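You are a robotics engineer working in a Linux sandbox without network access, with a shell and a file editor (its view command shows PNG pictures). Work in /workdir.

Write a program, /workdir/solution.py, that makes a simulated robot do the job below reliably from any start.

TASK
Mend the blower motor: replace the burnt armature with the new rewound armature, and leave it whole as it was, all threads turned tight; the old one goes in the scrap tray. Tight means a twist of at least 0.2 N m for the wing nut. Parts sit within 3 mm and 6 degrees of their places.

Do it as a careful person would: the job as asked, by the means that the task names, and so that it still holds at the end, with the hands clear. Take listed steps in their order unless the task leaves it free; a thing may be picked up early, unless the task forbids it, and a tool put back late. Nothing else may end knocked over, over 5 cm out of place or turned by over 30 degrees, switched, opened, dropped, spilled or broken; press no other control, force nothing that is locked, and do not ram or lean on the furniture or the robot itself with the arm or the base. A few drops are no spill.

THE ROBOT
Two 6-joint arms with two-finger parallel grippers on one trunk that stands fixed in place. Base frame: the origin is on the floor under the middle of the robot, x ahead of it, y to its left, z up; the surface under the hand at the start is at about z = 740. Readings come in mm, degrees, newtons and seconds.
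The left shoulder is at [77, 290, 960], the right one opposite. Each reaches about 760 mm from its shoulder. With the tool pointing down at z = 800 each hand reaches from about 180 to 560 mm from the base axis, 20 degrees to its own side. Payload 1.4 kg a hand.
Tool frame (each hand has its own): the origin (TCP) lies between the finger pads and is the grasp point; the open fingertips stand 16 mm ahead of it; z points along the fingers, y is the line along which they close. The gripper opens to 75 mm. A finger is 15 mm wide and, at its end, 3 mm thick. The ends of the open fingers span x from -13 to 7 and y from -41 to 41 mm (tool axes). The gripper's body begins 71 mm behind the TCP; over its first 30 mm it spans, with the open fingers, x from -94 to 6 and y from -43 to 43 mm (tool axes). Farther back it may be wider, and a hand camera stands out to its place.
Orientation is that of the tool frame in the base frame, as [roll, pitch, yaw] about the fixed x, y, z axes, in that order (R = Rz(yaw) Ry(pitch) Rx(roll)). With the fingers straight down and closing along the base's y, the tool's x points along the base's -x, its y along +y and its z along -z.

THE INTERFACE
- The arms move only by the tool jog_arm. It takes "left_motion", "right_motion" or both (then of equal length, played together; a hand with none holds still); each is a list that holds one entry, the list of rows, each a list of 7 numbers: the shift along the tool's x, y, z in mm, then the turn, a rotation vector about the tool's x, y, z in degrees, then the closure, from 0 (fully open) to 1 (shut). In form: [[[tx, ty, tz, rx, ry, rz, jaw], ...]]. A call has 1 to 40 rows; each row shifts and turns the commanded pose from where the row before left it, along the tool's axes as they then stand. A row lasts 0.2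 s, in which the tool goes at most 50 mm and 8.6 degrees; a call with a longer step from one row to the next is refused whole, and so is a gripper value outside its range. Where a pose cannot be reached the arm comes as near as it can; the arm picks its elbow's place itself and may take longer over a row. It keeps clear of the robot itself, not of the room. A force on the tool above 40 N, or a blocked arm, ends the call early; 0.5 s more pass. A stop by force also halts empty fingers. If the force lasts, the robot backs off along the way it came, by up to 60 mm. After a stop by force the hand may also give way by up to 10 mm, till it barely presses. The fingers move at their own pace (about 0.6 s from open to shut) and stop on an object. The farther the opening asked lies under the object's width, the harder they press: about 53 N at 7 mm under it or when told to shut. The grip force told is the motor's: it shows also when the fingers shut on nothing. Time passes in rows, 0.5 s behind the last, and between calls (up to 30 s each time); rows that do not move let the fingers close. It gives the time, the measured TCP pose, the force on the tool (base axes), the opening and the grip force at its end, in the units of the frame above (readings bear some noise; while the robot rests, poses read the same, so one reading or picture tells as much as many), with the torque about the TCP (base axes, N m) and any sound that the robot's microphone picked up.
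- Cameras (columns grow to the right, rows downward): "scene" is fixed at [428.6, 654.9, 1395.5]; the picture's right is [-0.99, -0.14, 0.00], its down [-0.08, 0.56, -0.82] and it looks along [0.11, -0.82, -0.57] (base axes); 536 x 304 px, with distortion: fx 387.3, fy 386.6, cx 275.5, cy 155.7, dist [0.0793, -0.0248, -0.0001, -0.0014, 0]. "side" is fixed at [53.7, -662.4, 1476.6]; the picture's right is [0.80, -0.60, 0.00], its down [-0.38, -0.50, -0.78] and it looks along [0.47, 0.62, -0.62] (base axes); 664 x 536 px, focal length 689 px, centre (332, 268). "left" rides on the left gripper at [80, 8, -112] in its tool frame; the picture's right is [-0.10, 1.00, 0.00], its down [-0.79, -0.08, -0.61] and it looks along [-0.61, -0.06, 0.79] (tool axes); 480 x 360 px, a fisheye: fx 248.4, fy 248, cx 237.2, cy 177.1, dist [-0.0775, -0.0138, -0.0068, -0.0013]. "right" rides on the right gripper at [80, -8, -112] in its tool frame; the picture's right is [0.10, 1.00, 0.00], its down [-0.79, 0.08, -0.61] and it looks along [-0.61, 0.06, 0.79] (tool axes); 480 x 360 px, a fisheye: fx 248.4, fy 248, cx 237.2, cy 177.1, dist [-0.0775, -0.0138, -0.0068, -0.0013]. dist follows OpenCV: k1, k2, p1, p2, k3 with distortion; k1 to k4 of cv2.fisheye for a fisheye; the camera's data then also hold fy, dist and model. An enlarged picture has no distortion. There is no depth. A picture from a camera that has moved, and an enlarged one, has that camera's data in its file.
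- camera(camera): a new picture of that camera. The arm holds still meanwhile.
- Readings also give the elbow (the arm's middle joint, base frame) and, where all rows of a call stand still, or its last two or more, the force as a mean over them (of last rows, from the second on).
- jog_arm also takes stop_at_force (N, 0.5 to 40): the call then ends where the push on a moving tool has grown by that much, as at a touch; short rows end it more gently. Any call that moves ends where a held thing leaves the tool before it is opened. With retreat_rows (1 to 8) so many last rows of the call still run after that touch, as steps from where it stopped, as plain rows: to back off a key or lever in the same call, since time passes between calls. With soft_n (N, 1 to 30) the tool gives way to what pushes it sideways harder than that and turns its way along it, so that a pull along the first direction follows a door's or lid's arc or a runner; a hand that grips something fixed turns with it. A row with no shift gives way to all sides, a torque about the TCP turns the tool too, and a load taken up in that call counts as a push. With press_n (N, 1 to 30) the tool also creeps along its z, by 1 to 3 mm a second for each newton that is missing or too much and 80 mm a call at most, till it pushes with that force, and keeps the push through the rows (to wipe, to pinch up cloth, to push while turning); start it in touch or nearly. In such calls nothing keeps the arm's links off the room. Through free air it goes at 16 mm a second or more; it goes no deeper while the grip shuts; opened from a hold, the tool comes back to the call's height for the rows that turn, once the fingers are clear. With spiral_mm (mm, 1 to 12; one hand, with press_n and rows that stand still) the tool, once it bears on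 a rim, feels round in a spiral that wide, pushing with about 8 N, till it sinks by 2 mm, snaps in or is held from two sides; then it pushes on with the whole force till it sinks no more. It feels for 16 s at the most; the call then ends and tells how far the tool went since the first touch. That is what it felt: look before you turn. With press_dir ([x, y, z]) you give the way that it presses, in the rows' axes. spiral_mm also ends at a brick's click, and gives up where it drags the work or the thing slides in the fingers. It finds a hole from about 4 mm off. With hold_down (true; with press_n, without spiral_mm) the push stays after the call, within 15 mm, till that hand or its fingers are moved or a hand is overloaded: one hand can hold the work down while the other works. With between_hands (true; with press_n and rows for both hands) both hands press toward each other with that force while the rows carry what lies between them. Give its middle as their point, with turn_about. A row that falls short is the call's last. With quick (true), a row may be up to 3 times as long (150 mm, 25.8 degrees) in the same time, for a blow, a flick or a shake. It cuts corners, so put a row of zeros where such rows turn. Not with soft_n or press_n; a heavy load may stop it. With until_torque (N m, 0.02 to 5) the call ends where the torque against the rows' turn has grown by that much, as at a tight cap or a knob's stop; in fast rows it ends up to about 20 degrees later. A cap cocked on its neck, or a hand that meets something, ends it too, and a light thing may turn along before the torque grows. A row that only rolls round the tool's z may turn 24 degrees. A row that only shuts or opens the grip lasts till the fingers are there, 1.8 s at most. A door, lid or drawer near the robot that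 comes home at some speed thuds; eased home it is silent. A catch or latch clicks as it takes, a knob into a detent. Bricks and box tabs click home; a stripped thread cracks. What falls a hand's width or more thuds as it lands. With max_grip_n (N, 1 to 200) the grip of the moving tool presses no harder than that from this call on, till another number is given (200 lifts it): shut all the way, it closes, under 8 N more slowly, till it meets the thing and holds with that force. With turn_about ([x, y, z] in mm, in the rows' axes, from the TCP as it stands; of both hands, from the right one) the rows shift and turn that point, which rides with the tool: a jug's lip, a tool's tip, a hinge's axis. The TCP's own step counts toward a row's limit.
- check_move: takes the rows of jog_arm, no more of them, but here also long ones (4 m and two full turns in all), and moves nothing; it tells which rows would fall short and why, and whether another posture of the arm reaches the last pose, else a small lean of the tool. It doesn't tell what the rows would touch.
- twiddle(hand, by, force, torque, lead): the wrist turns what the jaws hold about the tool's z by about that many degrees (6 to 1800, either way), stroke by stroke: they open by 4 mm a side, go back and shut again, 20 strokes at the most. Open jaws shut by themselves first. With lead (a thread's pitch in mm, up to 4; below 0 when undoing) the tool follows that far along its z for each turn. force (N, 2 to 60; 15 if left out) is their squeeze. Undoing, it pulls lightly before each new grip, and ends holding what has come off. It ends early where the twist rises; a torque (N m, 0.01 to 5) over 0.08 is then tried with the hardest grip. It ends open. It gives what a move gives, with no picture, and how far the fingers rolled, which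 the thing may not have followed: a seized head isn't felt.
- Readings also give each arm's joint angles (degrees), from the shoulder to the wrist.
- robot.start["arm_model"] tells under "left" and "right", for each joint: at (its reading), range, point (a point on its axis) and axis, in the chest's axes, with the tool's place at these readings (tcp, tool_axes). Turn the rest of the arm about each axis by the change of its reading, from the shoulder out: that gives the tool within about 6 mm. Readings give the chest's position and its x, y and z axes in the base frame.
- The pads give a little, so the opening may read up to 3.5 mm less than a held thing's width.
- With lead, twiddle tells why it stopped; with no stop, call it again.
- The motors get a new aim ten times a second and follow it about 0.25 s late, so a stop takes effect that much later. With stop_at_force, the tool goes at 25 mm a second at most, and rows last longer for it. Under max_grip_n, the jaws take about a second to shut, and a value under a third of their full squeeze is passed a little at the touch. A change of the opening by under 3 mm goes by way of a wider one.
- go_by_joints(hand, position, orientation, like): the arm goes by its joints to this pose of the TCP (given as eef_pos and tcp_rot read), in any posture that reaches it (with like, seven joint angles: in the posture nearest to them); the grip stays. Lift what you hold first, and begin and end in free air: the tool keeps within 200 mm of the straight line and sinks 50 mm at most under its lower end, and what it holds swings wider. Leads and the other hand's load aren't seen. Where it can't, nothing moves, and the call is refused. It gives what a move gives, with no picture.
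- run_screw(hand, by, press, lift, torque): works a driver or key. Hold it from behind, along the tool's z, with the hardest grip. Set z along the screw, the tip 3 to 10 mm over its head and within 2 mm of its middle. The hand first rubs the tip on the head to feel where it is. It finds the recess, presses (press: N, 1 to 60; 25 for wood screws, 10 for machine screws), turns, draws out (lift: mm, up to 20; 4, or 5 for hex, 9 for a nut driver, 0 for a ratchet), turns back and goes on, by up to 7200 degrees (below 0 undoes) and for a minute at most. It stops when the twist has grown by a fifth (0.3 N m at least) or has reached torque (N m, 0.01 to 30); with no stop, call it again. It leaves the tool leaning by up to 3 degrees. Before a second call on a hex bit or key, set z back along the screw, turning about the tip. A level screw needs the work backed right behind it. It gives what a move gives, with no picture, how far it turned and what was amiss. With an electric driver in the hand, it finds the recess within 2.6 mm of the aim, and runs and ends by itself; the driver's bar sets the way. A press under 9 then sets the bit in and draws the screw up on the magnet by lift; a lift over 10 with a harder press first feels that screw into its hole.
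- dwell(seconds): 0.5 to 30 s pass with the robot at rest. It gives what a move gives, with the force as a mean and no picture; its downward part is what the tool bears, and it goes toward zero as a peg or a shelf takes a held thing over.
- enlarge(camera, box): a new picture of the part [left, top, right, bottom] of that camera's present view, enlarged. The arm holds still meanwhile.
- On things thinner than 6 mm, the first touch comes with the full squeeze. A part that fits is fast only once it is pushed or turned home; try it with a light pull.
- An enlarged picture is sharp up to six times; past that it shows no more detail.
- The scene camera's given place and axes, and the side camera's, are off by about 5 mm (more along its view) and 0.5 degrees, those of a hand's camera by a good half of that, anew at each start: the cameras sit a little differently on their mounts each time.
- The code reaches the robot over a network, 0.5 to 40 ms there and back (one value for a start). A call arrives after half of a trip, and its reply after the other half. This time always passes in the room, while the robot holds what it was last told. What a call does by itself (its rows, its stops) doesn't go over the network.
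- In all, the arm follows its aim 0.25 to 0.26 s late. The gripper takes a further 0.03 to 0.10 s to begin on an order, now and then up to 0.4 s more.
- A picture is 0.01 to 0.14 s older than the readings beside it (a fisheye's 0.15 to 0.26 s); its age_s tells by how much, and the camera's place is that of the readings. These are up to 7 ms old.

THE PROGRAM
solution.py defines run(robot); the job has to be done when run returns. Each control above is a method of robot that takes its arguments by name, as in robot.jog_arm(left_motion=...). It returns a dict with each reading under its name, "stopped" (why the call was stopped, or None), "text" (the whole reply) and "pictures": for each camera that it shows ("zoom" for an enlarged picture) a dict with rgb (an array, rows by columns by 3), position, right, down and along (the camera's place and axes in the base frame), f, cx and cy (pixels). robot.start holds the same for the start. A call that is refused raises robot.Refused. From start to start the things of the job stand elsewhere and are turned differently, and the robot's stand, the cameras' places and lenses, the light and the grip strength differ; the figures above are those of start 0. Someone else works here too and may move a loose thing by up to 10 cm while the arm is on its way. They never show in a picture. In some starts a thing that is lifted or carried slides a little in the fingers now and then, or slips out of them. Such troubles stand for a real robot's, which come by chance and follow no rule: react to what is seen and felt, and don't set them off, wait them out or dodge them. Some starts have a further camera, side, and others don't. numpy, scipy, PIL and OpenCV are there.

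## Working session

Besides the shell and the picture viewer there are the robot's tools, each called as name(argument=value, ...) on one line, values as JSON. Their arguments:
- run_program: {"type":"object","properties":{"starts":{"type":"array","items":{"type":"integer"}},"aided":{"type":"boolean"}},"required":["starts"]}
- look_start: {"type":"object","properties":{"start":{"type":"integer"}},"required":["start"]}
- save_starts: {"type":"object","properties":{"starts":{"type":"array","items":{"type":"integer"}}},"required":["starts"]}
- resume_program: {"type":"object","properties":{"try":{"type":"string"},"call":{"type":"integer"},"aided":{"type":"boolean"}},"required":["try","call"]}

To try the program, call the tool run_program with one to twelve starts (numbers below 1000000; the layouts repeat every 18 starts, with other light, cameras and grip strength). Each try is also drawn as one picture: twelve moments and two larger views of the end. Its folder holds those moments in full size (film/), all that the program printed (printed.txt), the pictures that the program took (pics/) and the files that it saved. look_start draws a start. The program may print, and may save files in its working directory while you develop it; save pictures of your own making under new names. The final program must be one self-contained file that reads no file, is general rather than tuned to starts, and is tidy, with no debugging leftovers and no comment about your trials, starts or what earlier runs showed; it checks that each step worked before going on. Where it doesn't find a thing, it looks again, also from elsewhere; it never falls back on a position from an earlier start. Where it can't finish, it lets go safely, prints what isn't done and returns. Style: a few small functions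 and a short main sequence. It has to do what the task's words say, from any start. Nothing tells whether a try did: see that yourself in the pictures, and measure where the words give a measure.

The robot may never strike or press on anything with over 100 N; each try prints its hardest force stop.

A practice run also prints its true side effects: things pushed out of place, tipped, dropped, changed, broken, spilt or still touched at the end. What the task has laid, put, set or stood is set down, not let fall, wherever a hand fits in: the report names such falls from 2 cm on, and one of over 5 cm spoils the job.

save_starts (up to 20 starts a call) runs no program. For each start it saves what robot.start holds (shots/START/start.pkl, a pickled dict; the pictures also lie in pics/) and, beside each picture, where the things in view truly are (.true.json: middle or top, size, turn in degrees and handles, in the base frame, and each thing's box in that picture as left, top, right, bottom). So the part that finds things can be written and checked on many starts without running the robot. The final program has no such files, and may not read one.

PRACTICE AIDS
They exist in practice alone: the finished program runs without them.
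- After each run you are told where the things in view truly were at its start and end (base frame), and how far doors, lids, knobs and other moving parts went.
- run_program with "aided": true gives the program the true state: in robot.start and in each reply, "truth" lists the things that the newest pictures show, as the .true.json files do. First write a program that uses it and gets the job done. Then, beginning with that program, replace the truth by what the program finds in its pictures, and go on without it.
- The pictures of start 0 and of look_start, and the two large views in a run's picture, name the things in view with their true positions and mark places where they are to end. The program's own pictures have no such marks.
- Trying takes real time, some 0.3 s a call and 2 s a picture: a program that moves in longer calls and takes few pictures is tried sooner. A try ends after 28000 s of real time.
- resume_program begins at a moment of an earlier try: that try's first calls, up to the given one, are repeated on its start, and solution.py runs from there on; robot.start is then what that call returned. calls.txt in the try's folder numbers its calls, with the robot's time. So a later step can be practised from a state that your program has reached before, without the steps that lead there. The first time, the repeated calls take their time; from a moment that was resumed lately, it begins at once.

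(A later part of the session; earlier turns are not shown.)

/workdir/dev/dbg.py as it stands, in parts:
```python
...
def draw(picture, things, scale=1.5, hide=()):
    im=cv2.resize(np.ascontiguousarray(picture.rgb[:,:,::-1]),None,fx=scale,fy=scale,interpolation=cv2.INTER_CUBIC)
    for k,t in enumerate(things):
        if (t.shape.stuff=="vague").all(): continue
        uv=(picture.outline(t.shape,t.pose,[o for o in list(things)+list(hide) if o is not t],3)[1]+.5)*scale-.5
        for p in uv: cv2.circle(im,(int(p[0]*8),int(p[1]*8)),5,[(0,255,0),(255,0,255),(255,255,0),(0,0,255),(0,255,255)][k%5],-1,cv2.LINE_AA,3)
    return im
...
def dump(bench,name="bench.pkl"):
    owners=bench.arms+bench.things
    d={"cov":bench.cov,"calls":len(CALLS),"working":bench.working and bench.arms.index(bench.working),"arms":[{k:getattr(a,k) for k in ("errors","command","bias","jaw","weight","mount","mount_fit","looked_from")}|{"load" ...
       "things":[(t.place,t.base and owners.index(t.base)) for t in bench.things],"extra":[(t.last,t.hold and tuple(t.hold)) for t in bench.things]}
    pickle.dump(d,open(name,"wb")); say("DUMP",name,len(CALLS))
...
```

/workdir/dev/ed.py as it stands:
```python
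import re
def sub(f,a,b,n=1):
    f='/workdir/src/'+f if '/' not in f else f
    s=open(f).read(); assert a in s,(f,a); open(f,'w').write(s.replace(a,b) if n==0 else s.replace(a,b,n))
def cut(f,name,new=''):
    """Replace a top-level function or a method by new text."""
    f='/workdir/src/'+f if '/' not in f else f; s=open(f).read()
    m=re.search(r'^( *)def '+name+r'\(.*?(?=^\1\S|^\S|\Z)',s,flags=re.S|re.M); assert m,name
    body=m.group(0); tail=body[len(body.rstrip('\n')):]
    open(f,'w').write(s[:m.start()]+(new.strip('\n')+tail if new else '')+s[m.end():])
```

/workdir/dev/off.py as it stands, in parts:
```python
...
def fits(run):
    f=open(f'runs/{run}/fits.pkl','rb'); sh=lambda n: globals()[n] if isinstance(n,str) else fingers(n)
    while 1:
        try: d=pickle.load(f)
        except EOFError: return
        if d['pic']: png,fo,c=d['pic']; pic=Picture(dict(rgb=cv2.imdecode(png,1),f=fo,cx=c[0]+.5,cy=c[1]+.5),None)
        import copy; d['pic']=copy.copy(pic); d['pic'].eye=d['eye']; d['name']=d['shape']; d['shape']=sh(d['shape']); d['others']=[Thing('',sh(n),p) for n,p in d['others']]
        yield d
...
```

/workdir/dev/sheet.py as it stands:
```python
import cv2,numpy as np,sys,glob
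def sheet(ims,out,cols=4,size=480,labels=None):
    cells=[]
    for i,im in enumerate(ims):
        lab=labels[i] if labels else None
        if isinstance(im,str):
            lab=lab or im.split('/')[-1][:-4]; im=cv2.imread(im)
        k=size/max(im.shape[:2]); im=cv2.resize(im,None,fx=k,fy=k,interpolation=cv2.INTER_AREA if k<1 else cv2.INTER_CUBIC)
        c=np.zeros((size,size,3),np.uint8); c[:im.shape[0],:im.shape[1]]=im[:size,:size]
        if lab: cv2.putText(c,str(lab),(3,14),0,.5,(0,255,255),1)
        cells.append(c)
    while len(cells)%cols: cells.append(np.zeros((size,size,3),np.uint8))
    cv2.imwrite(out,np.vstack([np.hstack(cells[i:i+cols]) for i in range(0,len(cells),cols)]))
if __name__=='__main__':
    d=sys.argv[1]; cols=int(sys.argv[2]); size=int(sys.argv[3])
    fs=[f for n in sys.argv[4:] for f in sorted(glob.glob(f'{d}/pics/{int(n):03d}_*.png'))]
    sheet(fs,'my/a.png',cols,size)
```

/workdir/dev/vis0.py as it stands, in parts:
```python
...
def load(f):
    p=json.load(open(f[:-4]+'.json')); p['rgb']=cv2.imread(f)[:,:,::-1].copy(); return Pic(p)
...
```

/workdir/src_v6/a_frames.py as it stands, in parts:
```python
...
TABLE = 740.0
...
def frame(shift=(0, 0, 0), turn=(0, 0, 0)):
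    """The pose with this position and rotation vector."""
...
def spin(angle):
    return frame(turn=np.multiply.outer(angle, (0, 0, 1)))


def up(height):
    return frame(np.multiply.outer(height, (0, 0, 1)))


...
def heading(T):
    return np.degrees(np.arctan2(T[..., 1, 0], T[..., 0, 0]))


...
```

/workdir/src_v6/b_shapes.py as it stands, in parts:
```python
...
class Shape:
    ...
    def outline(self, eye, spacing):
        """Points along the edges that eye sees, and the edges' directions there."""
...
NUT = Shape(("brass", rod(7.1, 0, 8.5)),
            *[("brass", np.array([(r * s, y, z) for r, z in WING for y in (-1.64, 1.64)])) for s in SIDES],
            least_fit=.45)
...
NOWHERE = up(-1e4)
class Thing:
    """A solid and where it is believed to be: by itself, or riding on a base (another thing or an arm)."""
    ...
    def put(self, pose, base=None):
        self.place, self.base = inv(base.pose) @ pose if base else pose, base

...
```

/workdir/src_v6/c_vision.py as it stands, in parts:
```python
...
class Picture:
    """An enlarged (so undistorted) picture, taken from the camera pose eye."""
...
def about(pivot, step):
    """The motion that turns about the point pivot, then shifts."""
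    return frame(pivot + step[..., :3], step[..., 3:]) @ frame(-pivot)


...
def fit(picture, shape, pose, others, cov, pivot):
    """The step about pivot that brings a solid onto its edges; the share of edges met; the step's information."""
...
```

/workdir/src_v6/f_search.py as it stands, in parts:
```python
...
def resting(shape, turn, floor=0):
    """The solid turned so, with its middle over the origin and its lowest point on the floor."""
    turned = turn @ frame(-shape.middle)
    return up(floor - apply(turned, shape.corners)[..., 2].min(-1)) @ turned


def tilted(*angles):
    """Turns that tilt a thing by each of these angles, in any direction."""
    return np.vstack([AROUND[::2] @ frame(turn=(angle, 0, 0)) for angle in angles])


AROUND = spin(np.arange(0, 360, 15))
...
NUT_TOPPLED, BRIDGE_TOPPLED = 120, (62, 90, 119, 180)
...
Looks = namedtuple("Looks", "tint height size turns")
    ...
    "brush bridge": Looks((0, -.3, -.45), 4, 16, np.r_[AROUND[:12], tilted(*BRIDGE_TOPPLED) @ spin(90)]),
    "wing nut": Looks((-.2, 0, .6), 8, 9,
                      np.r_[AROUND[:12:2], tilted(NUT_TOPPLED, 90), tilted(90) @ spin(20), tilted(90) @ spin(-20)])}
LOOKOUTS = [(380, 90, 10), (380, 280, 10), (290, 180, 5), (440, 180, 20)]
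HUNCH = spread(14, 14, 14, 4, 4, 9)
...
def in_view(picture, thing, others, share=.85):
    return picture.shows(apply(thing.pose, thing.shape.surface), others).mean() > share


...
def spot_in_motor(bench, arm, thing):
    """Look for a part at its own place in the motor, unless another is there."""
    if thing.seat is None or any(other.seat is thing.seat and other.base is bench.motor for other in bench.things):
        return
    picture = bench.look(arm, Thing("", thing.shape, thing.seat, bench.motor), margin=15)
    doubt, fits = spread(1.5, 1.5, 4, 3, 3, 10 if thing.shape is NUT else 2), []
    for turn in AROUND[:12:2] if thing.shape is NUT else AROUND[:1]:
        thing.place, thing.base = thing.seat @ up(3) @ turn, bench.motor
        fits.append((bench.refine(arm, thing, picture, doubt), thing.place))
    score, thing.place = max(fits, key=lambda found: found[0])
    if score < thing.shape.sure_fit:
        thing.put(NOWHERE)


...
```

```bash
cd /workdir; cat src/b_shapes.py; cat src/d_arm.py
```

```text
# ---------------------------------------------------------------- solids

FAR = 40.0


def rod(radius, low, high, x=0, y=0, top=None, sides=32):
    angle = (np.arange(sides) + .5) * 2 * np.pi / sides
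    return np.vstack([np.c_[x + r * np.cos(angle), y + r * np.sin(angle), np.full(sides, z)]
                      for r, z in ((radius, low), (top or radius, high))])


def block(xs, ys, zs):
    return np.array([(x, y, z) for x in xs for y in ys for z in zs], float)


class Shape:
    """A solid of convex pieces, each given as (stuff, corners). Stuff "vague" hides things but shows no edges.

    A picture has to show the share least_fit of its outline where it is expected, and sure_fit elsewhere."""

    def __init__(self, *pieces, least_fit=.55, sure_fit=.63):
        self.stuff, self.least_fit, self.sure_fit = np.array([stuff for stuff, _ in pieces]), least_fit, sure_fit
        self.corners = np.vstack([corners for _, corners in pieces])
        self.middle = (self.corners.min(0) + self.corners.max(0)) / 2
        self.planes, self.bounds, self.faces, edges = [], [], [], []
        for i, (stuff, corners) in enumerate(pieces):
            hull = ConvexHull(corners)
            self.faces.extend(corners[hull.simplices])
            self.planes.append(np.unique(hull.equations.round(5), axis=0))
            self.bounds.append((corners.min(0), corners.max(0)))
            normals = hull.equations[:, :3]
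            for (face, j), other in np.ndenumerate(hull.neighbors):
                if other > face and normals[face] @ normals[other] < .9999:
                    edges.append([*corners[np.delete(hull.simplices[face], j)], normals[face], normals[other], [i] * 3])
        self.starts, self.ends, self.left, self.right, piece = np.array(edges).swapaxes(0, 1)
        self.piece = piece[:, 0].astype(int)

    @cached_property
    def surface(self):
        """Points all over the faces."""
        mix = np.array([(i, j, 16 - i - j) for i in range(17) for j in range(17 - i)]) / 16
        points = (mix @ np.array(self.faces)).reshape(-1, 3)
        cells = points // (norm(np.ptp(points, axis=0)) / 16)
        sparse = points[np.unique(cells, axis=0, return_index=True)[1]]
        return np.vstack([self.corners[::1 + len(self.corners) // 130], sparse])

    def hides(self, eye, points, swell=None):
        """Which points lie behind this solid, seen from eye."""
        hidden = np.zeros(len(points), bool)
        for i, planes in enumerate(self.planes):
            rate = (points - eye) @ planes[:, :3].T
            meet = ((-.15 if swell is None else swell[:, i, None]) - planes @ np.r_[eye, 1]) / (rate + 1e-12)
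            hidden |= np.where(rate < 0, meet, 0).max(1) < np.minimum(np.where(rate > 0, meet, 1).min(1), 1)
        return hidden

    def outline(self, eye, spacing):
        """Points along the edges that eye sees, and the edges' directions there."""
        left, right = (((eye - self.starts) * n).sum(1) > 0 for n in (self.left, self.right))
        sharp = (self.left * self.right).sum(1) < .8
        edge = np.flatnonzero(((left != right) | left & sharp) & (self.stuff[self.piece] != "vague"))
        lengths = np.cumsum(norm(self.ends[edge] - self.starts[edge], axis=1))
        along = np.arange(spacing / 2, lengths[-1], spacing)
        k = np.searchsorted(lengths, along)
        ways = self.ends[edge[k]] - self.starts[edge[k]]
        ways /= norm(ways, axis=1)[:, None]
        points, own = self.ends[edge[k]] - (lengths[k] - along)[:, None] * ways, self.piece[edge[k], None]
        seamless = (own != np.arange(len(self.stuff))) & (self.stuff[own] == self.stuff)
        seen = ~self.hides(eye, points, np.where(seamless, .1, -.15))
        return points[seen], ways[seen]

    def distance(self, points):
        """How far the points lie outside, up to FAR."""
        out = np.full(points.shape[:-1], FAR)
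        close = (abs(points - self.middle) < np.ptp(self.corners, axis=0) / 2 + FAR).all(-1)
        points, least = points[close], out[close]
        for planes, (low, high) in zip(self.planes, self.bounds):
            near = ((points > low - FAR) & (points < high + FAR)).all(-1)
            least[near] = np.minimum(least[near], (points[near] @ planes[:, :3].T + planes[:, 3]).max(1))
        out[close] = least
        return out


SIDES = (-1, 1)
STUD_Y, BRIDGE_Z, NUT_Z, STUD_TOP, BEARING_Z = 46, 91, 99, 107.5, 10
STATOR = Shape(
    ("blue", block((-49.5, 49.5), (-74.5, 74.5), (0, 7))), ("label", block((-47.9, -34), (-35, 35), (6, 7.3))),
    ("olive", rod(30.7, 7, 56.5, sides=48)), ("dark", rod(28.4, 55, 56.8, sides=48)),
    *[("steel", rod(6.5, 7, BRIDGE_Z, y=STUD_Y * s)) for s in SIDES],
    *[("steel", rod(3, BRIDGE_Z, STUD_TOP, y=STUD_Y * s)) for s in SIDES],
    *[("olive", block((-9, 9), (27 * s, 54 * s), (51.7, 56.2))) for s in SIDES],
    *[("steel", rod(4.45, 7, 9.7, 38.3 * s, 63 * t, sides=6)) for s in SIDES for t in SIDES])
BRIDGE = Shape(
    ("grey", block((-10.6, 10.6), (-46, 46), (0, 8))), ("grey", rod(15.1, 0, 8)), ("brass", rod(10.9, 8, 15.5)),
    *[("grey", rod(11.4, 0, 8, y=STUD_Y * s)) for s in SIDES],
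    *[("dark", block((-6.6, 6.6), (17 * s, 34 * s), (-16, 0))) for s in SIDES])
WING = [(3.2, 1), (11.7, 5.1), (15.6, 10.5), (15.6, 16.7), (11, 17.5), (3.2, 4.2)]
NUT = Shape(("brass", rod(7.1, 0, 8.5)),
            *[("brass", np.array([(r * s, y, z) for r, z in WING for y in (-1.64, 1.64)])) for s in SIDES],
            least_fit=.45)
ARMATURE = Shape(
    ("steel", rod(4, 0, 111.3)), ("core", rod(22.3, 18, 49.3, sides=48)), ("copper", rod(13.6, 55, 75.8)),
    ("white", rod(7.2, 75.8, 79.4)), ("vague", rod(21.5, 49.3, 61, top=17)), ("vague", rod(14, 10, 18, top=20)),
    least_fit=.42, sure_fit=.55)
REST = Shape(("wood", block((-30, 30), (-75, 75), (0, 8))),
             *[("disc", rod(24.5, 8, 18, y=45 * s, sides=48)) for s in SIDES],
             *[("hole", rod(6, 17, 18.2, y=45 * s)) for s in SIDES])
TRAY = Shape(("red", block((-54, 54), (-79, 79), (0, 4))),
             *[("red", block((52 * s, 55 * s), (-80, 80), (0, 30))) for s in SIDES],
             *[("red", block((-55, 55), (77 * s, 80 * s), (0, 30))) for s in SIDES])
PALM = Shape(("vague", block((-94, 8), (-55, 55), (-120, -56))))
WRIST = Shape(("vague", rod(60, -270, -120, x=-45, sides=8)), ("vague", block((0, 105), (-28, 28), (-138, -102))))
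HOUSING = Shape(("vague", block((-95, 0), (-35, 35), (-35, 35))))


@cache
def fingers(opening):
    levels = [(16, -.3, 2.75), (-9.4, .67, 7.34), (-60, 4.1, 28.7)]
    return Shape(*[("rubber", np.array([
        (x, s * (opening / 2 + y), z) for z, inner, outer in pair
        for x, y in ((6.5, inner), (6.5, outer), (.9 * z - 20.2, inner), (.9 * z - 20.2, inner + 2))]))
        for s in SIDES for pair in (levels[:2], levels[1:])],
        *[("vague", np.vstack([block((-96, -60), (s * opening / 2, s * (opening / 2 + 28)), (-75, -50)),
                               block((-32, -28), (s * (opening / 2 + 1), s * (opening / 2 + 4)), (-12,))])) for s in SIDES])


NOWHERE = up(-1e4)


class Thing:
    """A solid and where it is believed to be: by itself, or riding on a base (another thing or an arm)."""

    def __init__(self, name, shape, place=NOWHERE, base=None):
        self.name, self.shape, self.place, self.base = name, shape, place, base
        self.seat, self.last, self.hold = place if base else None, NOWHERE, None

    @property
    def lost(self):
        return self.pose[2, 3] < 0

    @property
    def berth(self):
        """The extra distance to keep: an armature that stands by itself topples at a touch."""
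        return 15 if self.shape is ARMATURE and not self.base else 0

    @property
    def pose(self):
        return self.base.pose @ self.place if self.base else self.place

    def put(self, pose, base=None):
        self.place, self.base = inv(base.pose) @ pose if base else pose, base

    def vanish(self):
        if not self.lost:
            self.last, self.place, self.base = self.pose, NOWHERE, None

    @property
    def middle(self):
        return apply(self.pose, self.shape.middle[None])[0]

    @property
    def corners(self):
        return apply(self.pose, self.shape.corners)


# ---------------------------------------------------------------- the arms

class Arm:
    """One arm. Joint angles q are those of the readings; true(q) tells where the tool then really is."""
    SIGNS = ("out of reach", "leant on something")  # in a reply, these count as a stop
    JOINTS = [0, 1, 3, 4, 5, 6]
    MID = np.array([25, 45, 60, 60, 90, 0.])
    # How far a command has to lead each joint before friction lets it move.
    STICK = np.array([.15, .65, .45, .4, .27, .33])
    STIFFNESS = np.array([1.4, 1.4, 1.4, .175, .175, .175])  # N m per degree
    # Spread of the reading errors: pose in base axes, pose in tool axes, joint offsets, sag per N m.
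    DOUBT = np.r_[5, 5, 5, 2, 2, 2, 2, 2, 2, 1, 1, 1, [2] * 6, 0, .2, .2, .5, .5, .5]

    def __init__(self, robot, side):
        self.robot, self.side, self.outward = robot, side, 1 if side == "left" else -1
        start = robot.start
        model = start["arm_model"][side]
        chest = frame(start["chest position"]) @ from_axes(start["chest axes"])
        self.zero, self.range, points, axes = (np.array(model[k])[self.JOINTS] for k in ("at", "range", "point", "axis"))
        self.range[2, 0] = 34  # with a straighter elbow, friction reads as a large force
        self.points, self.axes = apply(chest, points), axes @ chest[:3, :3].T / norm(axes, axis=1)[:, None]
        self.tool = chest @ frame(model["tcp"]) @ from_axes(model["tool_axes"])
        self.errors, self.load, self.weight = np.zeros(len(self.DOUBT)), None, 0
        self.read(start)
        self.command, self.bias, self.jaw = self.chain(self.q)[0], np.zeros(6), min(self.opening, 75)
        self.lens = lens = start["pictures"][side]
        self.mount = inv(self.pose) @ frame(lens["position"]) @ from_axes([lens[k] for k in ("right", "down", "along")])
        self.looked_from, self.mount_fit, self.steady = self.q, 0, True

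    def chain(self, q):
        """Tool pose, Jacobian and weight torques of the faultless arm."""
        turns = frame(turn=(q - self.zero)[..., None] * self.axes)
        turns[..., :3, 3] = self.points - (turns[..., :3, :3] @ self.points[..., None])[..., 0]
        for j in range(1, 6):
            turns[..., j, :, :] = turns[..., j - 1, :, :] @ turns[..., j, :, :]
        T = turns[..., 5, :, :] @ self.tool
        points = (turns[..., :3, :3] @ self.points[..., None])[..., 0] + turns[..., :3, 3]
        axes = (turns[..., :3, :3] @ self.axes[..., None])[..., 0]
        J = np.concatenate([np.radians(np.cross(axes, T[..., None, :3, 3] - points)), axes], -1).swapaxes(-1, -2)
        masses = ((points[..., 2:3, :], 2), (points[..., 3:4, :], 3), (apply(T, np.array([[-45, 0, -140.]])), 6))
        torque = sum((np.cross(at - points, (0, 0, -.01)) * axes).sum(-1) * (np.arange(6) < n) for at, n in masses)
        return T, J, torque

    def true(self, q, torque=None):
        e = self.errors
        bent = q + e[12:18] + e[18:24] * (self.chain(q)[2] if torque is None else torque)
        return moved(self.chain(bent)[0] @ frame(e[6:9], e[9:12]), e[:6])

    @property
    def pose(self):
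        return self.true(self.q)

    @property
    def sensitivity(self):
        """How the true pose changes with the reading errors."""
        T, J, torque = self.chain(self.q)
        return np.hstack([np.eye(6), np.kron(np.eye(2), T[:3, :3]), J, J * torque])

    def solve(self, T):
        """Joint angles that bring the tool truly to T, or near; and how far inside their range they lie (-1: short)."""
        q = np.broadcast_to(self.MID, T.shape[:-2] + (6,))
        weight = np.array([1, 1, 1, 4, 4, 4])
        for _ in range(12):
            _, J, torque = self.chain(q)
            J, miss = J * weight[:, None], gap(self.true(q, torque), T) * weight
            step = np.linalg.solve(J.swapaxes(-1, -2) @ J + .01 * np.eye(6), J.swapaxes(-1, -2) @ miss[..., None])[..., 0]
            q = np.clip(q + step / np.maximum(1, abs(step).max(-1, keepdims=True) / 30), *(self.range + [1, -1]).T)
        return q, np.where(norm(miss, axis=-1) < 1, abs(q[..., None] - self.range).min((-1, -2)), -1)

    def trace(self, poses):
        path, ease = self.solve(poses)
        if np.min(ease) < 0:
            raise Trouble(f"the {self.side} arm cannot follow a path")
        return path

    def line(self, T, mm=20, degrees=6):
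        """Joint angles along the straight line to T, a row apart."""
        start = self.pose
        step = gap(start, T)
        rows = int(max(norm(step[:3]) / mm, norm(step[3:]) / degrees)) + 1
        return self.trace(moved(start, np.outer(np.arange(1, rows + 1) / rows, step)))

    def climb(self, T, level):
        """Joint angles that raise the tool from T to a level: straight up while it can, then from the shoulder."""
        path, ease = self.solve(up(np.arange(0, max(level - T[2, 3], 0) + 1, 10)) @ T)
        for i in np.flatnonzero(np.minimum.accumulate(ease[1:]) < 3):
            path[i + 1] = path[i] - (0, 1.1, 0, 0, 0, 0)
        return path

    def read(self, reply):
        value = lambda name: reply[f"{self.side}_{name}"]
        self.reply, self.opening, self.twist = reply, value("opening"), value("ft_torque")[2]
        T = frame(value("eef_pos"), Rotation.from_euler("xyz", value("tcp_rot"), degrees=True).as_rotvec(degrees=True))
        q = np.array(value("joint angles"))[self.JOINTS]
        near, J, _ = self.chain(q)
        self.q = q + np.linalg.solve(J.T @ J + np.eye(6), J.T @ gap(near, T))

    def send(self, commands, jaw=None, **options):
        """Play the commanded joint angles, a row each where that is allowed; then set the fingers."""
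        rows, self.steady = [], False
        for T in self.chain(np.array(commands))[0]:
            step = gap(self.command, T)
            parts = int(max(norm(step[:3]) / 49, norm(step[3:]) / (25 if options.get("quick") else 8.5))) + 1
            for _ in range(parts):
                before, self.command = self.command, moved(self.command, step / parts)
                rows.append([*gap(np.eye(4), inv(before) @ self.command).tolist(), 1 - self.jaw / 75])
        if jaw is not None:
            self.jaw = jaw
            rows.append([0] * 6 + [1 - jaw / 75])
        for i in range(0, len(rows), 40):
            self.read(self.robot.jog_arm(**{self.side + "_motion": [rows[i:i + 40]]}, **options))
            stopped = self.reply["stopped"] or next((sign for sign in self.SIGNS if sign in self.reply["text"]), None)
            if stopped:
                self.read(self.robot.dwell(seconds=1))
            dropped = self.load if self.opening < 2 else None
            if dropped:
                dropped.vanish()
                self.load, self.weight = None, 0
            if stopped:
                self.command = self.chain(self.holding(self.q))[0]
                state(self, "STOPPED " + str(stopped))
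            if stopped or dropped:
                raise Trouble(f"the {dropped.name} slipped out" if dropped else f"{self.side} arm: {stopped}")

    def holding(self, q):
        """The command that keeps the soft joints at q, with the weight that they bear."""
        if not self.weight:
            return q + self.bias
        T, J, _ = self.chain(q)
        lever = T[..., :3, :3] @ apply(self.load.place, self.load.shape.middle[None])[0]
        rises = np.degrees(J[..., 2, :]) + np.cross(J[..., 3:, :].swapaxes(-1, -2), lever[..., None, :])[..., 2]
        return q + self.bias + self.weight * rises / 1000 / self.STIFFNESS

    def follow(self, path, free=True, relax=True, urge=0, **options):
        """Lead the joints along a path, gently at both ends; in free air, learn from where they stop."""
        before = self.q
        if len(path) > 1 and not options.get("quick"):
            rows = max(len(path), abs(path[-1] - before).max() / 3.5)
            share = np.sin(np.linspace(0, np.pi / 2, int(1.5 * rows) + 2)[1:]) ** 2
            joints = np.vstack([before, path]).T
            path = np.transpose([np.interp(share * len(path), range(len(path) + 1), joint) for joint in joints])
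        steps = np.diff(np.vstack([before, path]), axis=0)
        ways = np.zeros_like(steps)
        for i, step in enumerate(steps):
            ways[i] = np.where(abs(step) > .02, np.sign(step), ways[i - 1] * (i > 0))
        commands = self.holding(path) + ways * (self.STICK + urge)
        self.send([*commands, commands[-1]] + [self.holding(path[-1])] * 2 * relax, **options)
        if free:
            self.bias += np.clip(path[-1] - self.q, -.5, .5) * .5 * (abs(self.q - before) > .15)

    def settle(self, T, within=1.0, tries=6):
        """Bring the tool to T through free air."""
        q, urge = self.trace(T), np.zeros(6)
        lever = norm(self.chain(q)[1][:3], axis=0) + 1
        for _ in range(tries):
            if norm(gap(self.pose, T) * [1, 1, .5, .5, .5, .5]) < within:
                return
            before, aim = self.q, np.where(abs(q - self.q) * lever > .3 * within, q, self.q)
            self.follow(aim[None], urge=urge)
            urge = (urge + .15) * (abs(self.q - before) < abs(aim - before) / 3)

    def calm(self):
        """Wait until the arm has stopped swaying."""
        for _ in range(8):
            if not self.steady:
                before = self.q
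                self.read(self.robot.dwell(seconds=.5))
                self.steady = abs(self.q - before).max() < .08
                self.steady or note("  sway", self.q - before)

    def grip(self, opening):
        self.send([self.holding(self.q)], opening)

    @property
    def hand(self):
        return [Thing("fingers", fingers(round(self.opening)), self.pose), Thing("palm", PALM, self.pose)]

    def housing(self, tools):
        """Where the wrist's motor is at these tool poses: as the hand rolls, it stays in the arm's upright plane."""
        hub = tools @ frame((-45, 0, -166))
        x, y, _ = np.einsum("nij,ni->jn", hub[:, :3, :3], np.cross((0, 0, 1), hub[:, :3, 3] - self.points[0]))
        return hub @ spin(np.degrees(np.arctan2(-x, y)))

    def look(self, points, margin=10):
        """An enlarged picture of the points from the hand's camera."""
        self.calm()
        eye, lens = self.pose @ self.mount, self.lens
        seen = apply(inv(eye), points)
        radius = norm(seen[:, :2], axis=1)[:, None] + 1e-9
        angle = np.minimum(np.arctan2(radius, seen[:, 2:]), 1.1)
        pixels = np.clip(seen[:, :2] / radius * angle * (1 + lens["dist"][0] * angle ** 2) * lens["f"], -165, 165)
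        half = np.clip(np.ptp(pixels, axis=0).max() / 2 + margin, 35, 165)
        middle = np.clip((pixels.min(0) + pixels.max(0)) / 2, half - 165, 165 - half) + [lens["cx"], lens["cy"]]
        box = np.clip(np.r_[middle - half, middle + half].round(), 0, np.tile(np.shape(lens["rgb"])[1::-1], 2))
        return Picture(self.robot.enlarge(camera=self.side, box=box.astype(int).tolist())["pictures"]["zoom"], eye)
```

```bash
cd /workdir; export PYTHONPATH=$PYTHONPATH:dev; cat dev/dbg.py | head -80; cat > /tmp/t1.py <<'E'
from off import *
F=list(fits('054_start108'))
print(len(F), F[0].keys())
# groups of guess fits for the nut
groups=[];prev=None
for i,d in enumerate(F):
    if d['name']=='NUT' and np.allclose(d['cov'],HUNCH):
        if prev is None or i-prev>1: groups.append(i)
        prev=i
print(groups)
pickle.dump([F[i] for i in groups[:14]] and [dict(rgb=F[i]['pic'].rgb,f=F[i]['pic'].focal,c=F[i]['pic'].centre,eye=F[i]['eye'],pose=F[i]['pose']) for i in groups[:16]],open('/tmp/g.pkl','wb'))
E
python3 /tmp/t1.py
```

```text
import pickle, time, os, sys
np.set_printoptions(precision=2, suppress=True, linewidth=170)
def draw(picture, things, scale=1.5, hide=()):
    im=cv2.resize(np.ascontiguousarray(picture.rgb[:,:,::-1]),None,fx=scale,fy=scale,interpolation=cv2.INTER_CUBIC)
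    for k,t in enumerate(things):
        if (t.shape.stuff=="vague").all(): continue
        uv=(picture.outline(t.shape,t.pose,[o for o in list(things)+list(hide) if o is not t],3)[1]+.5)*scale-.5
        for p in uv: cv2.circle(im,(int(p[0]*8),int(p[1]*8)),5,[(0,255,0),(255,0,255),(255,255,0),(0,0,255),(0,255,255)][k%5],-1,cv2.LINE_AA,3)
    return im
LOG=open("log.txt","w") if os.path.exists("solution.py") and not os.path.exists("src") else None
def say(*a):
    print(*a,file=LOG,flush=True)
COUNT=[0]
def snap(tag,picture,things,hide=()):
    COUNT[0]+=1; cv2.imwrite(f"v{COUNT[0]:03d}_{tag}.jpg",draw(picture,things,1.25,hide))
def state(A,tag="",T=None):
    r=A.reply; h=A.side
    say(f"#{len(CALLS)} {r['t']:.0f}s",tag,"at",A.pose[:3,3],"" if T is None else gap(T,A.pose),"F",r[h+"_force"],"M",r[h+"_ft_torque"],"o",A.opening,r[h+"_grasp_force"],"q",A.q.round(0).astype(int),"b",A.bias)
def truth(robot):
    t=robot.start["truth"]; t=t["things"] if isinstance(t,dict) else t
    return {x["name"]:x for x in t}

CALLS=[]
class Spy:
    def __init__(s,robot):
        s.r=robot; s.start=robot.start; s.Refused=robot.Refused; s.f=open("calls.pkl","wb")
        pickle.dump({**s.start,"pictures":{k:{**p,"rgb":np.shape(p["rgb"])} for k,p in s.start.get("pictures",{}).items()}},open("start0.pkl","wb"))
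    def __getattr__(s,name):
        def call(**kw):
            r=getattr(s.r,name)(**kw); CALLS.append(name)
            pickle.dump((name,kw,{k:v for k,v in r.items() if k!="pictures"}),s.f); s.f.flush()
            odd=[l for l in r["text"].split("\n") if not l.startswith(("t:","left_","right_","chest ","left joints allow","right joints allow","truth")) and "stops so far" not in l]
            if odd and name not in ("enlarge","camera","check_move"): say("   !!",len(CALLS),name,odd)
            return r
        return call
note=say
def aided_start(robot,bench):
    t=truth(robot); M=frame((*t["brush bridge"]["centre"][:2],TABLE))
    bench.stand(bench.motor,M); bench.stand(bench.rest,M@frame((-2,-220,0))); bench.stand(bench.tray,M@frame((18,-420,0)))
    c=t["rewound armature"]["centre"]; bench.stand(bench.new,frame((c[0],c[1],c[2]-56)))
def dump(bench,name="bench.pkl"):
    owners=bench.arms+bench.things
    d={"cov":bench.cov,"calls":len(CALLS),"working":bench.working and bench.arms.index(bench.working),"arms":[{k:getattr(a,k) for k in ("errors","command","bias","jaw","weight","mount","mount_fit","looked_from")}|{"load":a.load and owners.index(a.load)} for a in bench.arms],
       "things":[(t.place,t.base and owners.index(t.base)) for t in bench.things],"extra":[(t.last,t.hold and tuple(t.hold)) for t in bench.things]}
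    pickle.dump(d,open(name,"wb")); say("DUMP",name,len(CALLS))
def restore(bench,blob):
    d=pickle.loads(blob); owners=bench.arms+bench.things; bench.cov=d["cov"]; bench.working=None if d["working"] is None else bench.arms[d["working"]]
    for a,v in zip(bench.arms,d["arms"]):
        for k,x in v.items(): setattr(a,k,x)
        if a.load is not None: a.load=owners[a.load]
    for t,(p,b) in zip(bench.things,d["things"]): t.place=p; t.base=None if b is None else owners[b]
    for t,(l,h) in zip(bench.things,d.get("extra",[])): t.last=l; t.hold=h and Hold(*h)
    for a in bench.arms:
        if a.load and not a.load.hold: a.load.hold=HANDLING[a.load.shape].holds[0]
def resumed(robot):
    now=robot.start; start=pickle.loads(START)
    for p in start["pictures"].values(): p["rgb"]=np.zeros(p["rgb"],np.uint8)
    robot=Spy(robot); robot.start=start; bench=Bench(robot); restore(bench,BLOB)
    r=robot.dwell(seconds=.5); CALLS.extend([0]*pickle.loads(BLOB)["calls"])
    for a in bench.arms: a.read(r)
    return bench
def keep(tag,picture,name=""):
    COUNT[0]+=1; cv2.imwrite(f"v{COUNT[0]:03d}_{tag}_{name.replace(' ','_')}.jpg",picture.rgb[::-1,::-1,::-1])
if LOG:
    _fit=fit; FITS=open("fits.pkl","wb"); LASTPIC=[None]
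    NAMES={id(v):k for k,v in dict(STATOR=STATOR,BRIDGE=BRIDGE,NUT=NUT,ARMATURE=ARMATURE,REST=REST,TRAY=TRAY,PALM=PALM).items()}
    def fit(picture,shape,pose,others,cov,pivot):
        out=_fit(picture,shape,pose,others,cov,pivot)
        name=lambda s:NAMES.get(id(s)) or int(round(2*s.corners[0][1]*-1+.6))
        pic=None if picture is LASTPIC[0] else (cv2.imencode(".png",picture.rgb)[1],picture.focal,picture.centre); LASTPIC[0]=picture
        pickle.dump(dict(call=len(CALLS),pic=pic,eye=picture.eye,shape=name(shape),pose=pose,others=[(name(o.shape),o.pose) for o in others],cov=cov,pivot=pivot,step=out[0],score=out[1],who=sys._getframe(1).f_code.co_name+"<"+sys._getframe(2).f_code.co_name),FITS); FITS.flush()
        return out
4337 dict_keys(['call', 'pic', 'eye', 'shape', 'pose', 'others', 'cov', 'pivot', 'step', 'score', 'who', 'name'])
[151, 214, 275, 339, 401, 463, 524, 588, 665, 782, 843, 909, 972, 1033, 1120, 1184, 1246, 1310, 1373, 1436, 1498, 1562, 2019, 2083, 2145, 2208, 2271, 2334, 2395, 2458, 2522, 2640, 2704, 2766, 2829, 2892, 2955, 3016, 3079, 3143, 3206, 3269, 3331, 3397, 3461, 3523, 3589, 3653, 3715, 3778, 3841, 3904, 3965, 4028, 4092, 4155, 4218, 4280]
```

```bash
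cd /workdir; export PYTHONPATH=$PYTHONPATH:dev; cat > /tmp/t2.py <<'E'
from off import *
G=pickle.load(open('/tmp/g.pkl','rb'))
ims=[]
for g in G[:12]:
    pic=Picture(dict(rgb=g['rgb'],f=g['f'],cx=g['c'][0]+.5,cy=g['c'][1]+.5),g['eye'])
    patch0=(g['pose']@up(8))[:3,3]; eye=g['eye'][:3,3]; ray=patch0-eye
    turns=np.r_[AROUND[:12:2]@frame(turn=(180,0,0)), AROUND[::2]@frame(turn=(0,170,0)), AROUND[::2]@frame(turn=(0,140,0)),AROUND[::2]@frame(turn=(0,90,0))]
    poses=resting(NUT,turns,TABLE); patch=(poses@up(8))[:,:3,3]
    poses=frame(eye+ray*(patch[:,2:]-eye[2])/ray[2]-patch)@poses
    out=[]
    for p in poses:
        t=Thing('',NUT,p); step,score,_=fit(pic,NUT,p,[],HUNCH,t.middle)
        out.append((score,about(t.middle,step)@p))
    o=np.argsort([-s for s,_ in out])[:4]
    print([(int(i),round(float(out[i][0]),2),out[i][1][:3,2].round(2).tolist(),round(heading(out[i][1]))) for i in o])
    ims.append(draw(pic,[Thing('',NUT,out[o[0]][1])],2))
sheet(ims,'my/a.png',4,400)
E
python3 /tmp/t2.py
```

```text
[(3, 0.72, [-0.02, 0.04, -1.0], 94), (9, 0.7, [-0.02, 0.06, -1.0], -86), (15, 0.69, [-0.0, -0.03, -1.0], 93), (16, 0.62, [0.22, -0.11, -0.97], 108)]
[(3, 0.91, [-0.02, 0.01, -1.0], 94), (9, 0.89, [-0.01, 0.07, -1.0], -86), (15, 0.84, [-0.02, -0.03, -1.0], 93), (4, 0.62, [0.01, 0.04, -1.0], 105)]
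[(3, 0.91, [-0.0, -0.01, -1.0], 94), (9, 0.85, [-0.01, 0.13, -0.99], -85), (4, 0.8, [0.02, 0.02, -1.0], 109), (15, 0.8, [0.02, -0.1, -1.0], 94)]
[(0, 0.0, [0.04, 0.01, -1.0], 3), (1, 0.0, [0.04, 0.01, -1.0], 33), (2, 0.0, [0.04, 0.01, -1.0], 63), (3, 0.0, [0.04, 0.01, -1.0], 93)]
[(3, 0.86, [0.02, -0.0, -1.0], 95), (9, 0.85, [0.01, 0.01, -1.0], -85), (15, 0.84, [0.01, -0.02, -1.0], 94), (14, 0.83, [0.01, -0.02, -1.0], 94)]
[(4, 0.95, [-0.0, 0.02, -1.0], 94), (15, 0.94, [-0.02, -0.03, -1.0], 93), (3, 0.94, [0.0, 0.02, -1.0], 94), (9, 0.88, [0.01, 0.04, -1.0], -86)]
[(0, 0.0, [0.04, 0.01, -1.0], 3), (1, 0.0, [0.04, 0.01, -1.0], 33), (2, 0.0, [0.04, 0.01, -1.0], 63), (3, 0.0, [0.04, 0.01, -1.0], 93)]
[(3, 0.86, [0.0, 0.02, -1.0], 94), (15, 0.77, [0.03, -0.15, -0.99], 91), (9, 0.77, [0.01, 0.16, -0.99], -86), (4, 0.72, [-0.04, 0.01, -1.0], 107)]
[(3, 0.72, [-0.02, 0.04, -1.0], 95), (15, 0.71, [-0.01, -0.02, -1.0], 94), (9, 0.71, [-0.03, 0.06, -1.0], -85), (10, 0.55, [-0.01, 0.12, -0.99], -69)]
[(3, 0.93, [-0.0, 0.01, -1.0], 94), (15, 0.92, [-0.01, -0.02, -1.0], 94), (9, 0.85, [0.0, 0.07, -1.0], -86), (10, 0.81, [-0.02, 0.08, -1.0], -84)]
[(3, 0.94, [-0.0, -0.02, -1.0], 94), (15, 0.91, [0.01, -0.08, -1.0], 94), (9, 0.83, [-0.01, 0.14, -0.99], -84), (4, 0.76, [0.02, 0.01, -1.0], 109)]
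[(15, 0.73, [-0.01, -0.02, -1.0], 94), (9, 0.72, [-0.03, 0.06, -1.0], -85), (3, 0.7, [-0.02, 0.04, -1.0], 95), (16, 0.61, [0.22, -0.1, -0.97], 109)]
```

View /workdir/my/a.png

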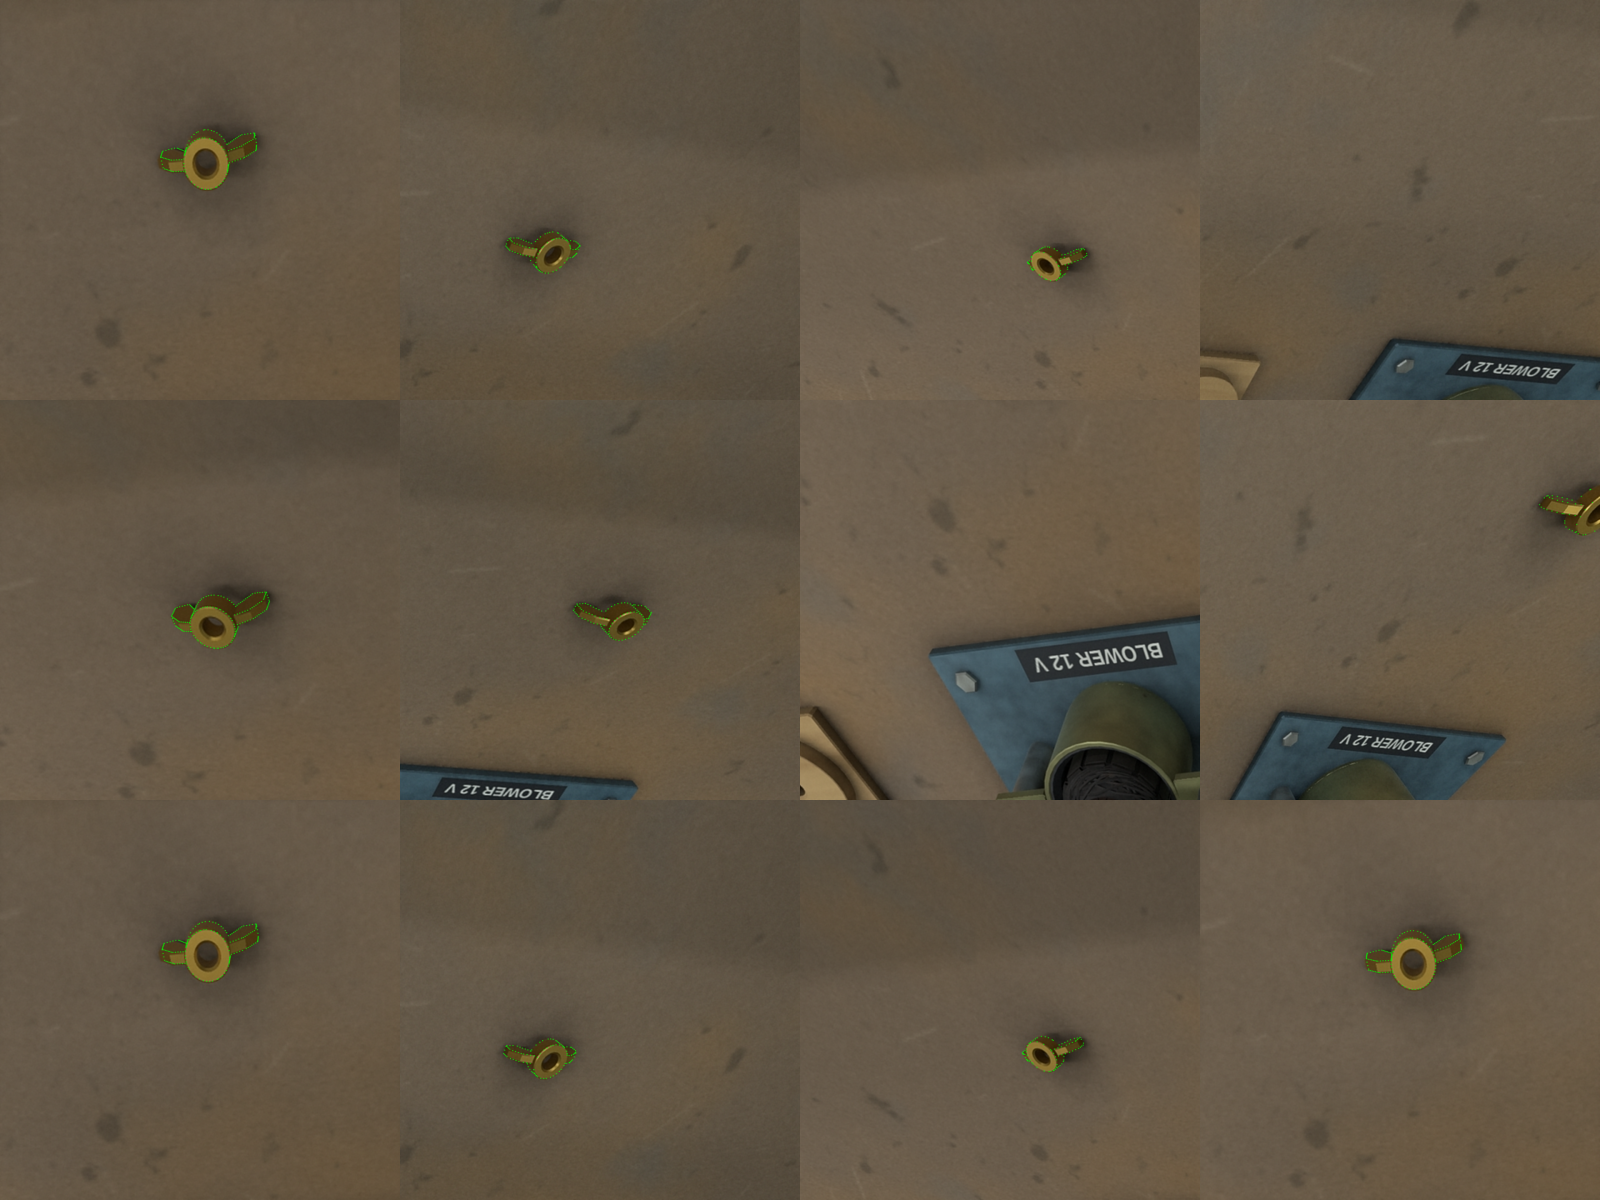

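```bash
cd /workdir; export PYTHONPATH=$PYTHONPATH:dev; cat > /tmp/t3.py <<'E'
from off import *
ims=[];labs=[]
for d in fits('054_start108'):
    if d['who'].startswith('refine<spot_in') and d['score']>.6:
        p=about(d['pivot'],d['step'])@d['pose']
        print(d['call'],d['name'],round(d['score'],2),d['step'],len(d['pic'].outline(NUT,p,d['others'])[0]),len(d['pic'].outline(NUT,p,[])[0]))
        if len(ims)<8 and (not labs or not labs[-1].startswith(str(d['call']))):
            ims.append(draw(d['pic'],[Thing('',NUT,p)],2,d['others'])); labs.append(f"{d['call']} {d['score']:.2f}")
sheet(ims,'my/a.png',4,400,labs)
E
python3 /tmp/t3.py
```

```text
281 NUT 0.62 [  1.88  -3.48  -0.4   -0.73  -0.37 -21.18] 57 182
281 NUT 0.74 [ 1.81 -3.4  -0.08  0.71 -0.14 -2.99] 41 173
606 NUT 0.61 [-0.95 -2.91 -0.55  0.54  0.63 -7.89] 35 206
606 NUT 0.77 [-2.07 -2.58 -8.4  -0.46 -1.13  7.37] 31 198
606 NUT 0.67 [ -2.07  -2.51  -7.35   2.1   -2.23 -19.65] 37 201
923 NUT 0.67 [  0.25  -0.05   1.53  -2.24   0.47 -16.23] 31 202
934 NUT 0.88 [  0.15   0.3    0.5   -2.4    0.3  -16.95] 35 196
946 NUT 0.79 [-1.95 -2.43 -8.23 -0.07 -0.66  5.47] 36 197
946 NUT 0.81 [ -2.    -2.5   -8.4    0.28  -1.12 -23.76] 35 198
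957 NUT 0.77 [-2.09 -2.32 -8.77  1.28 -1.51  8.95] 39 195
957 NUT 0.7 [ -2.04  -2.48  -8.5    0.83  -1.4  -20.19] 44 195
968 NUT 0.8 [ -2.01  -2.68  -7.92  -0.35  -1.44 -27.49] 35 204
1140 NUT 0.62 [-0.88 -3.23  0.42  1.48 -0.01 -8.47] 76 202
```

View /workdir/my/a.png

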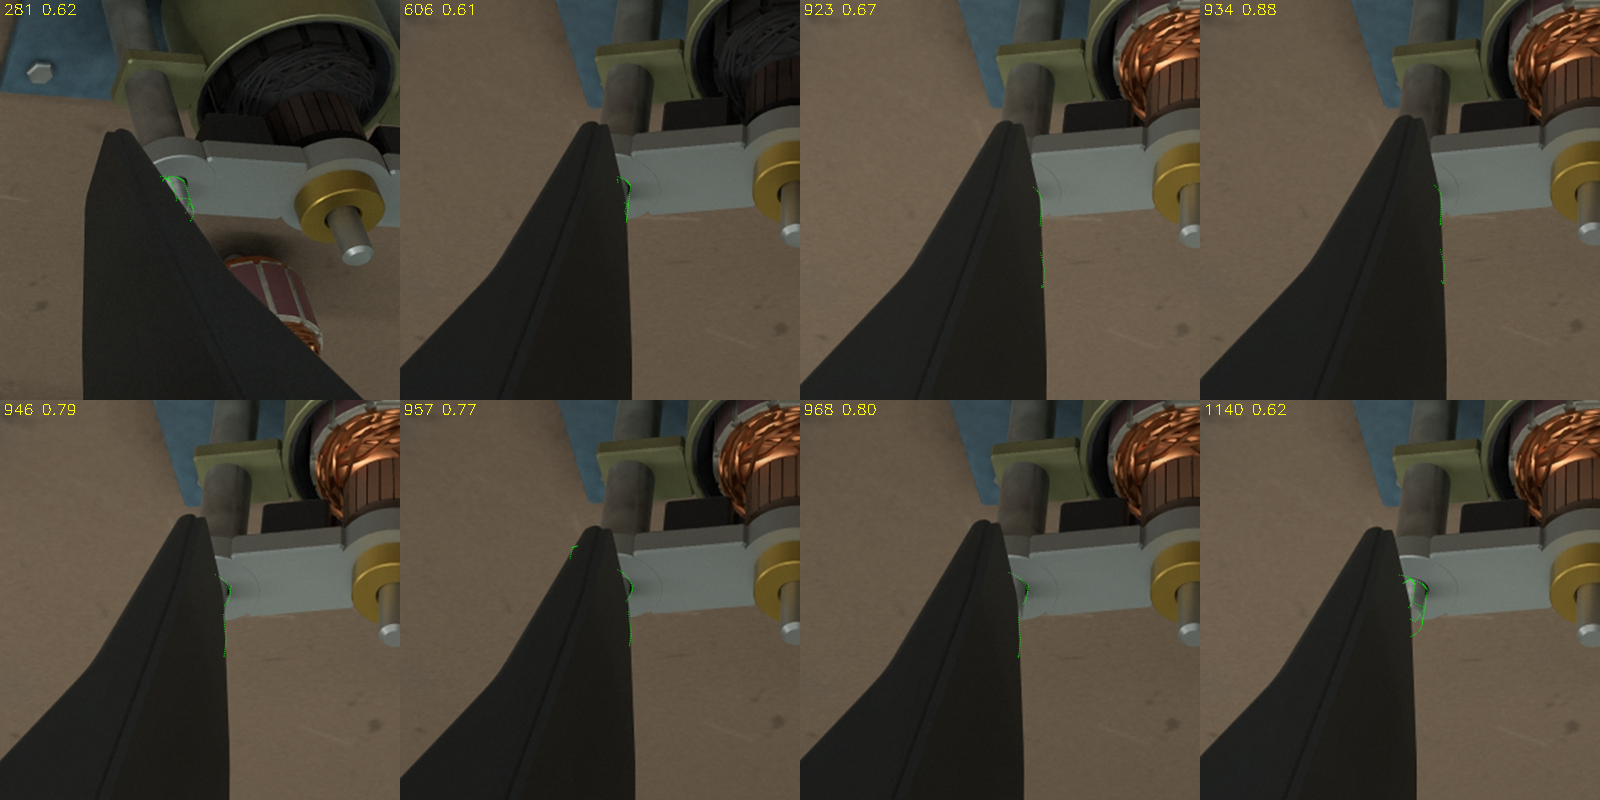

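```bash
cd /workdir; export PYTHONPATH=$PYTHONPATH:dev; python3 - <<'E'
from ed import *
sub('src/f_search.py','''    if score < thing.shape.sure_fit:
        thing.put(NOWHERE)''','''    if score < thing.shape.sure_fit or not in_view(picture, thing, arm.hand, .7):
        thing.put(NOWHERE)''')
sub('src/f_search.py','''    "wing nut": Looks((-.2, 0, .6), 8, 9,
                      np.r_[AROUND[:12:2], tilted(NUT_TOPPLED, 90), tilted(90) @ spin(20), tilted(90) @ spin(-20)])}''','''    "wing nut": Looks((-.2, 0, .6), 8, 9, np.r_[AROUND[:12:2], tilted(180)[:6], tilted(NUT_TOPPLED, 90),
                                                tilted(90) @ spin(20), tilted(90) @ spin(-20)])}''')
E
cat dev/x21.py; cat dev/blob.sh; sh dev/blob.sh 054_start108 trouble192; echo "FIRST=1" >> dev/blob.py; ./build.sh dev/blob.py dev/x21.py; grep -n "trouble192\|step1" runs/054_start108/log.txt | head
```

```text
def run(robot):
    bench=resumed(robot)
    if bench.bridge.last[2,3]<0: bench.bridge.last=frame(bench.working.pose[:3,3])
    mend(bench,FIRST)
#!/bin/sh
# blob.sh run name [run that has the start] -> dev/blob.py
python3 -c "
import base64,sys,pickle,os,numpy as np
f='runs/${3:-$1}/start0.pkl'
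if os.path.exists(f): s=open(f,'rb').read()
else:
    s=pickle.load(open('shots/%s/start.pkl'%'$1'.split('start')[1],'rb'))
    for p in s['pictures'].values(): p['rgb']=np.shape(p['rgb'])
    s=pickle.dumps(s)
print('\nimport base64\nBLOB=base64.b64decode(%r)\nSTART=base64.b64decode(%r)'%(base64.b64encode(open('runs/$1/$2.pkl','rb').read()),base64.b64encode(s)))" > dev/blob.py
grep "DUMP $2" runs/$1/log.txt
DUMP trouble192.pkl 192
67:DUMP trouble192.pkl 192
229:DUMP step1.pkl 323
```

resume_program(try="054_start108", call=192)

```text
start 108: the program ran to its end; ended at 2250 s after 1148 calls; force stops 0; side effects: none; picture: runs/055_start108/film.png
truly, at the start (base frame, mm): rewound armature middle [634.0, 115.0, 796.0], turned 174.0 degrees; brush bridge middle [497.0, 70.0, 831.0], turned -90.0 degrees; wing nut middle [497.0, 116.0, 848.0], turned -90.0 degrees; wing nut middle [497.0, 24.0, 848.0], turned -90.0 degrees; burnt armature middle [497.0, 70.0, 806.0], turned -90.0 degrees; scrap top [515.0, -350.0, 744.0], turned -90.0 degrees
truly, at the end (base frame, mm): rewound armature middle [497.0, 70.0, 806.0], turned 172.0 degrees; brush bridge middle [497.0, 71.0, 831.0], turned -90.0 degrees; wing nut middle [363.0, 190.0, 747.0], turned 102.0 degrees; wing nut middle [348.0, 75.0, 749.0], turned 94.0 degrees; burnt armature middle [533.0, -335.0, 767.0], turned -21.0 degrees; scrap top [515.0, -350.0, 744.0], turned -90.0 degrees; scrap tray middle [515.0, -350.0, 755.0], turned -90.0 degrees
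Trouble: the brush bridge is not where it was.
Trouble: no way to move the wing nut.
Trouble: no way to move the wing nut.
Trouble: no way to move the wing nut.
Trouble: no way to move the wing nut.
Trouble: no way to move the wing nut.
Trouble: the wing nut slipped out.
Trouble: no way to set the wing nut aside.
Trouble: no way to set the wing nut aside.
Trouble: no way to set the wing nut aside.
Trouble: no way to set the wing nut aside.
Trouble: no way to set the wing nut aside.
Trouble: no way to set the wing nut aside.
Not done: tighten the first wing nut; tighten the second wing nut.
```

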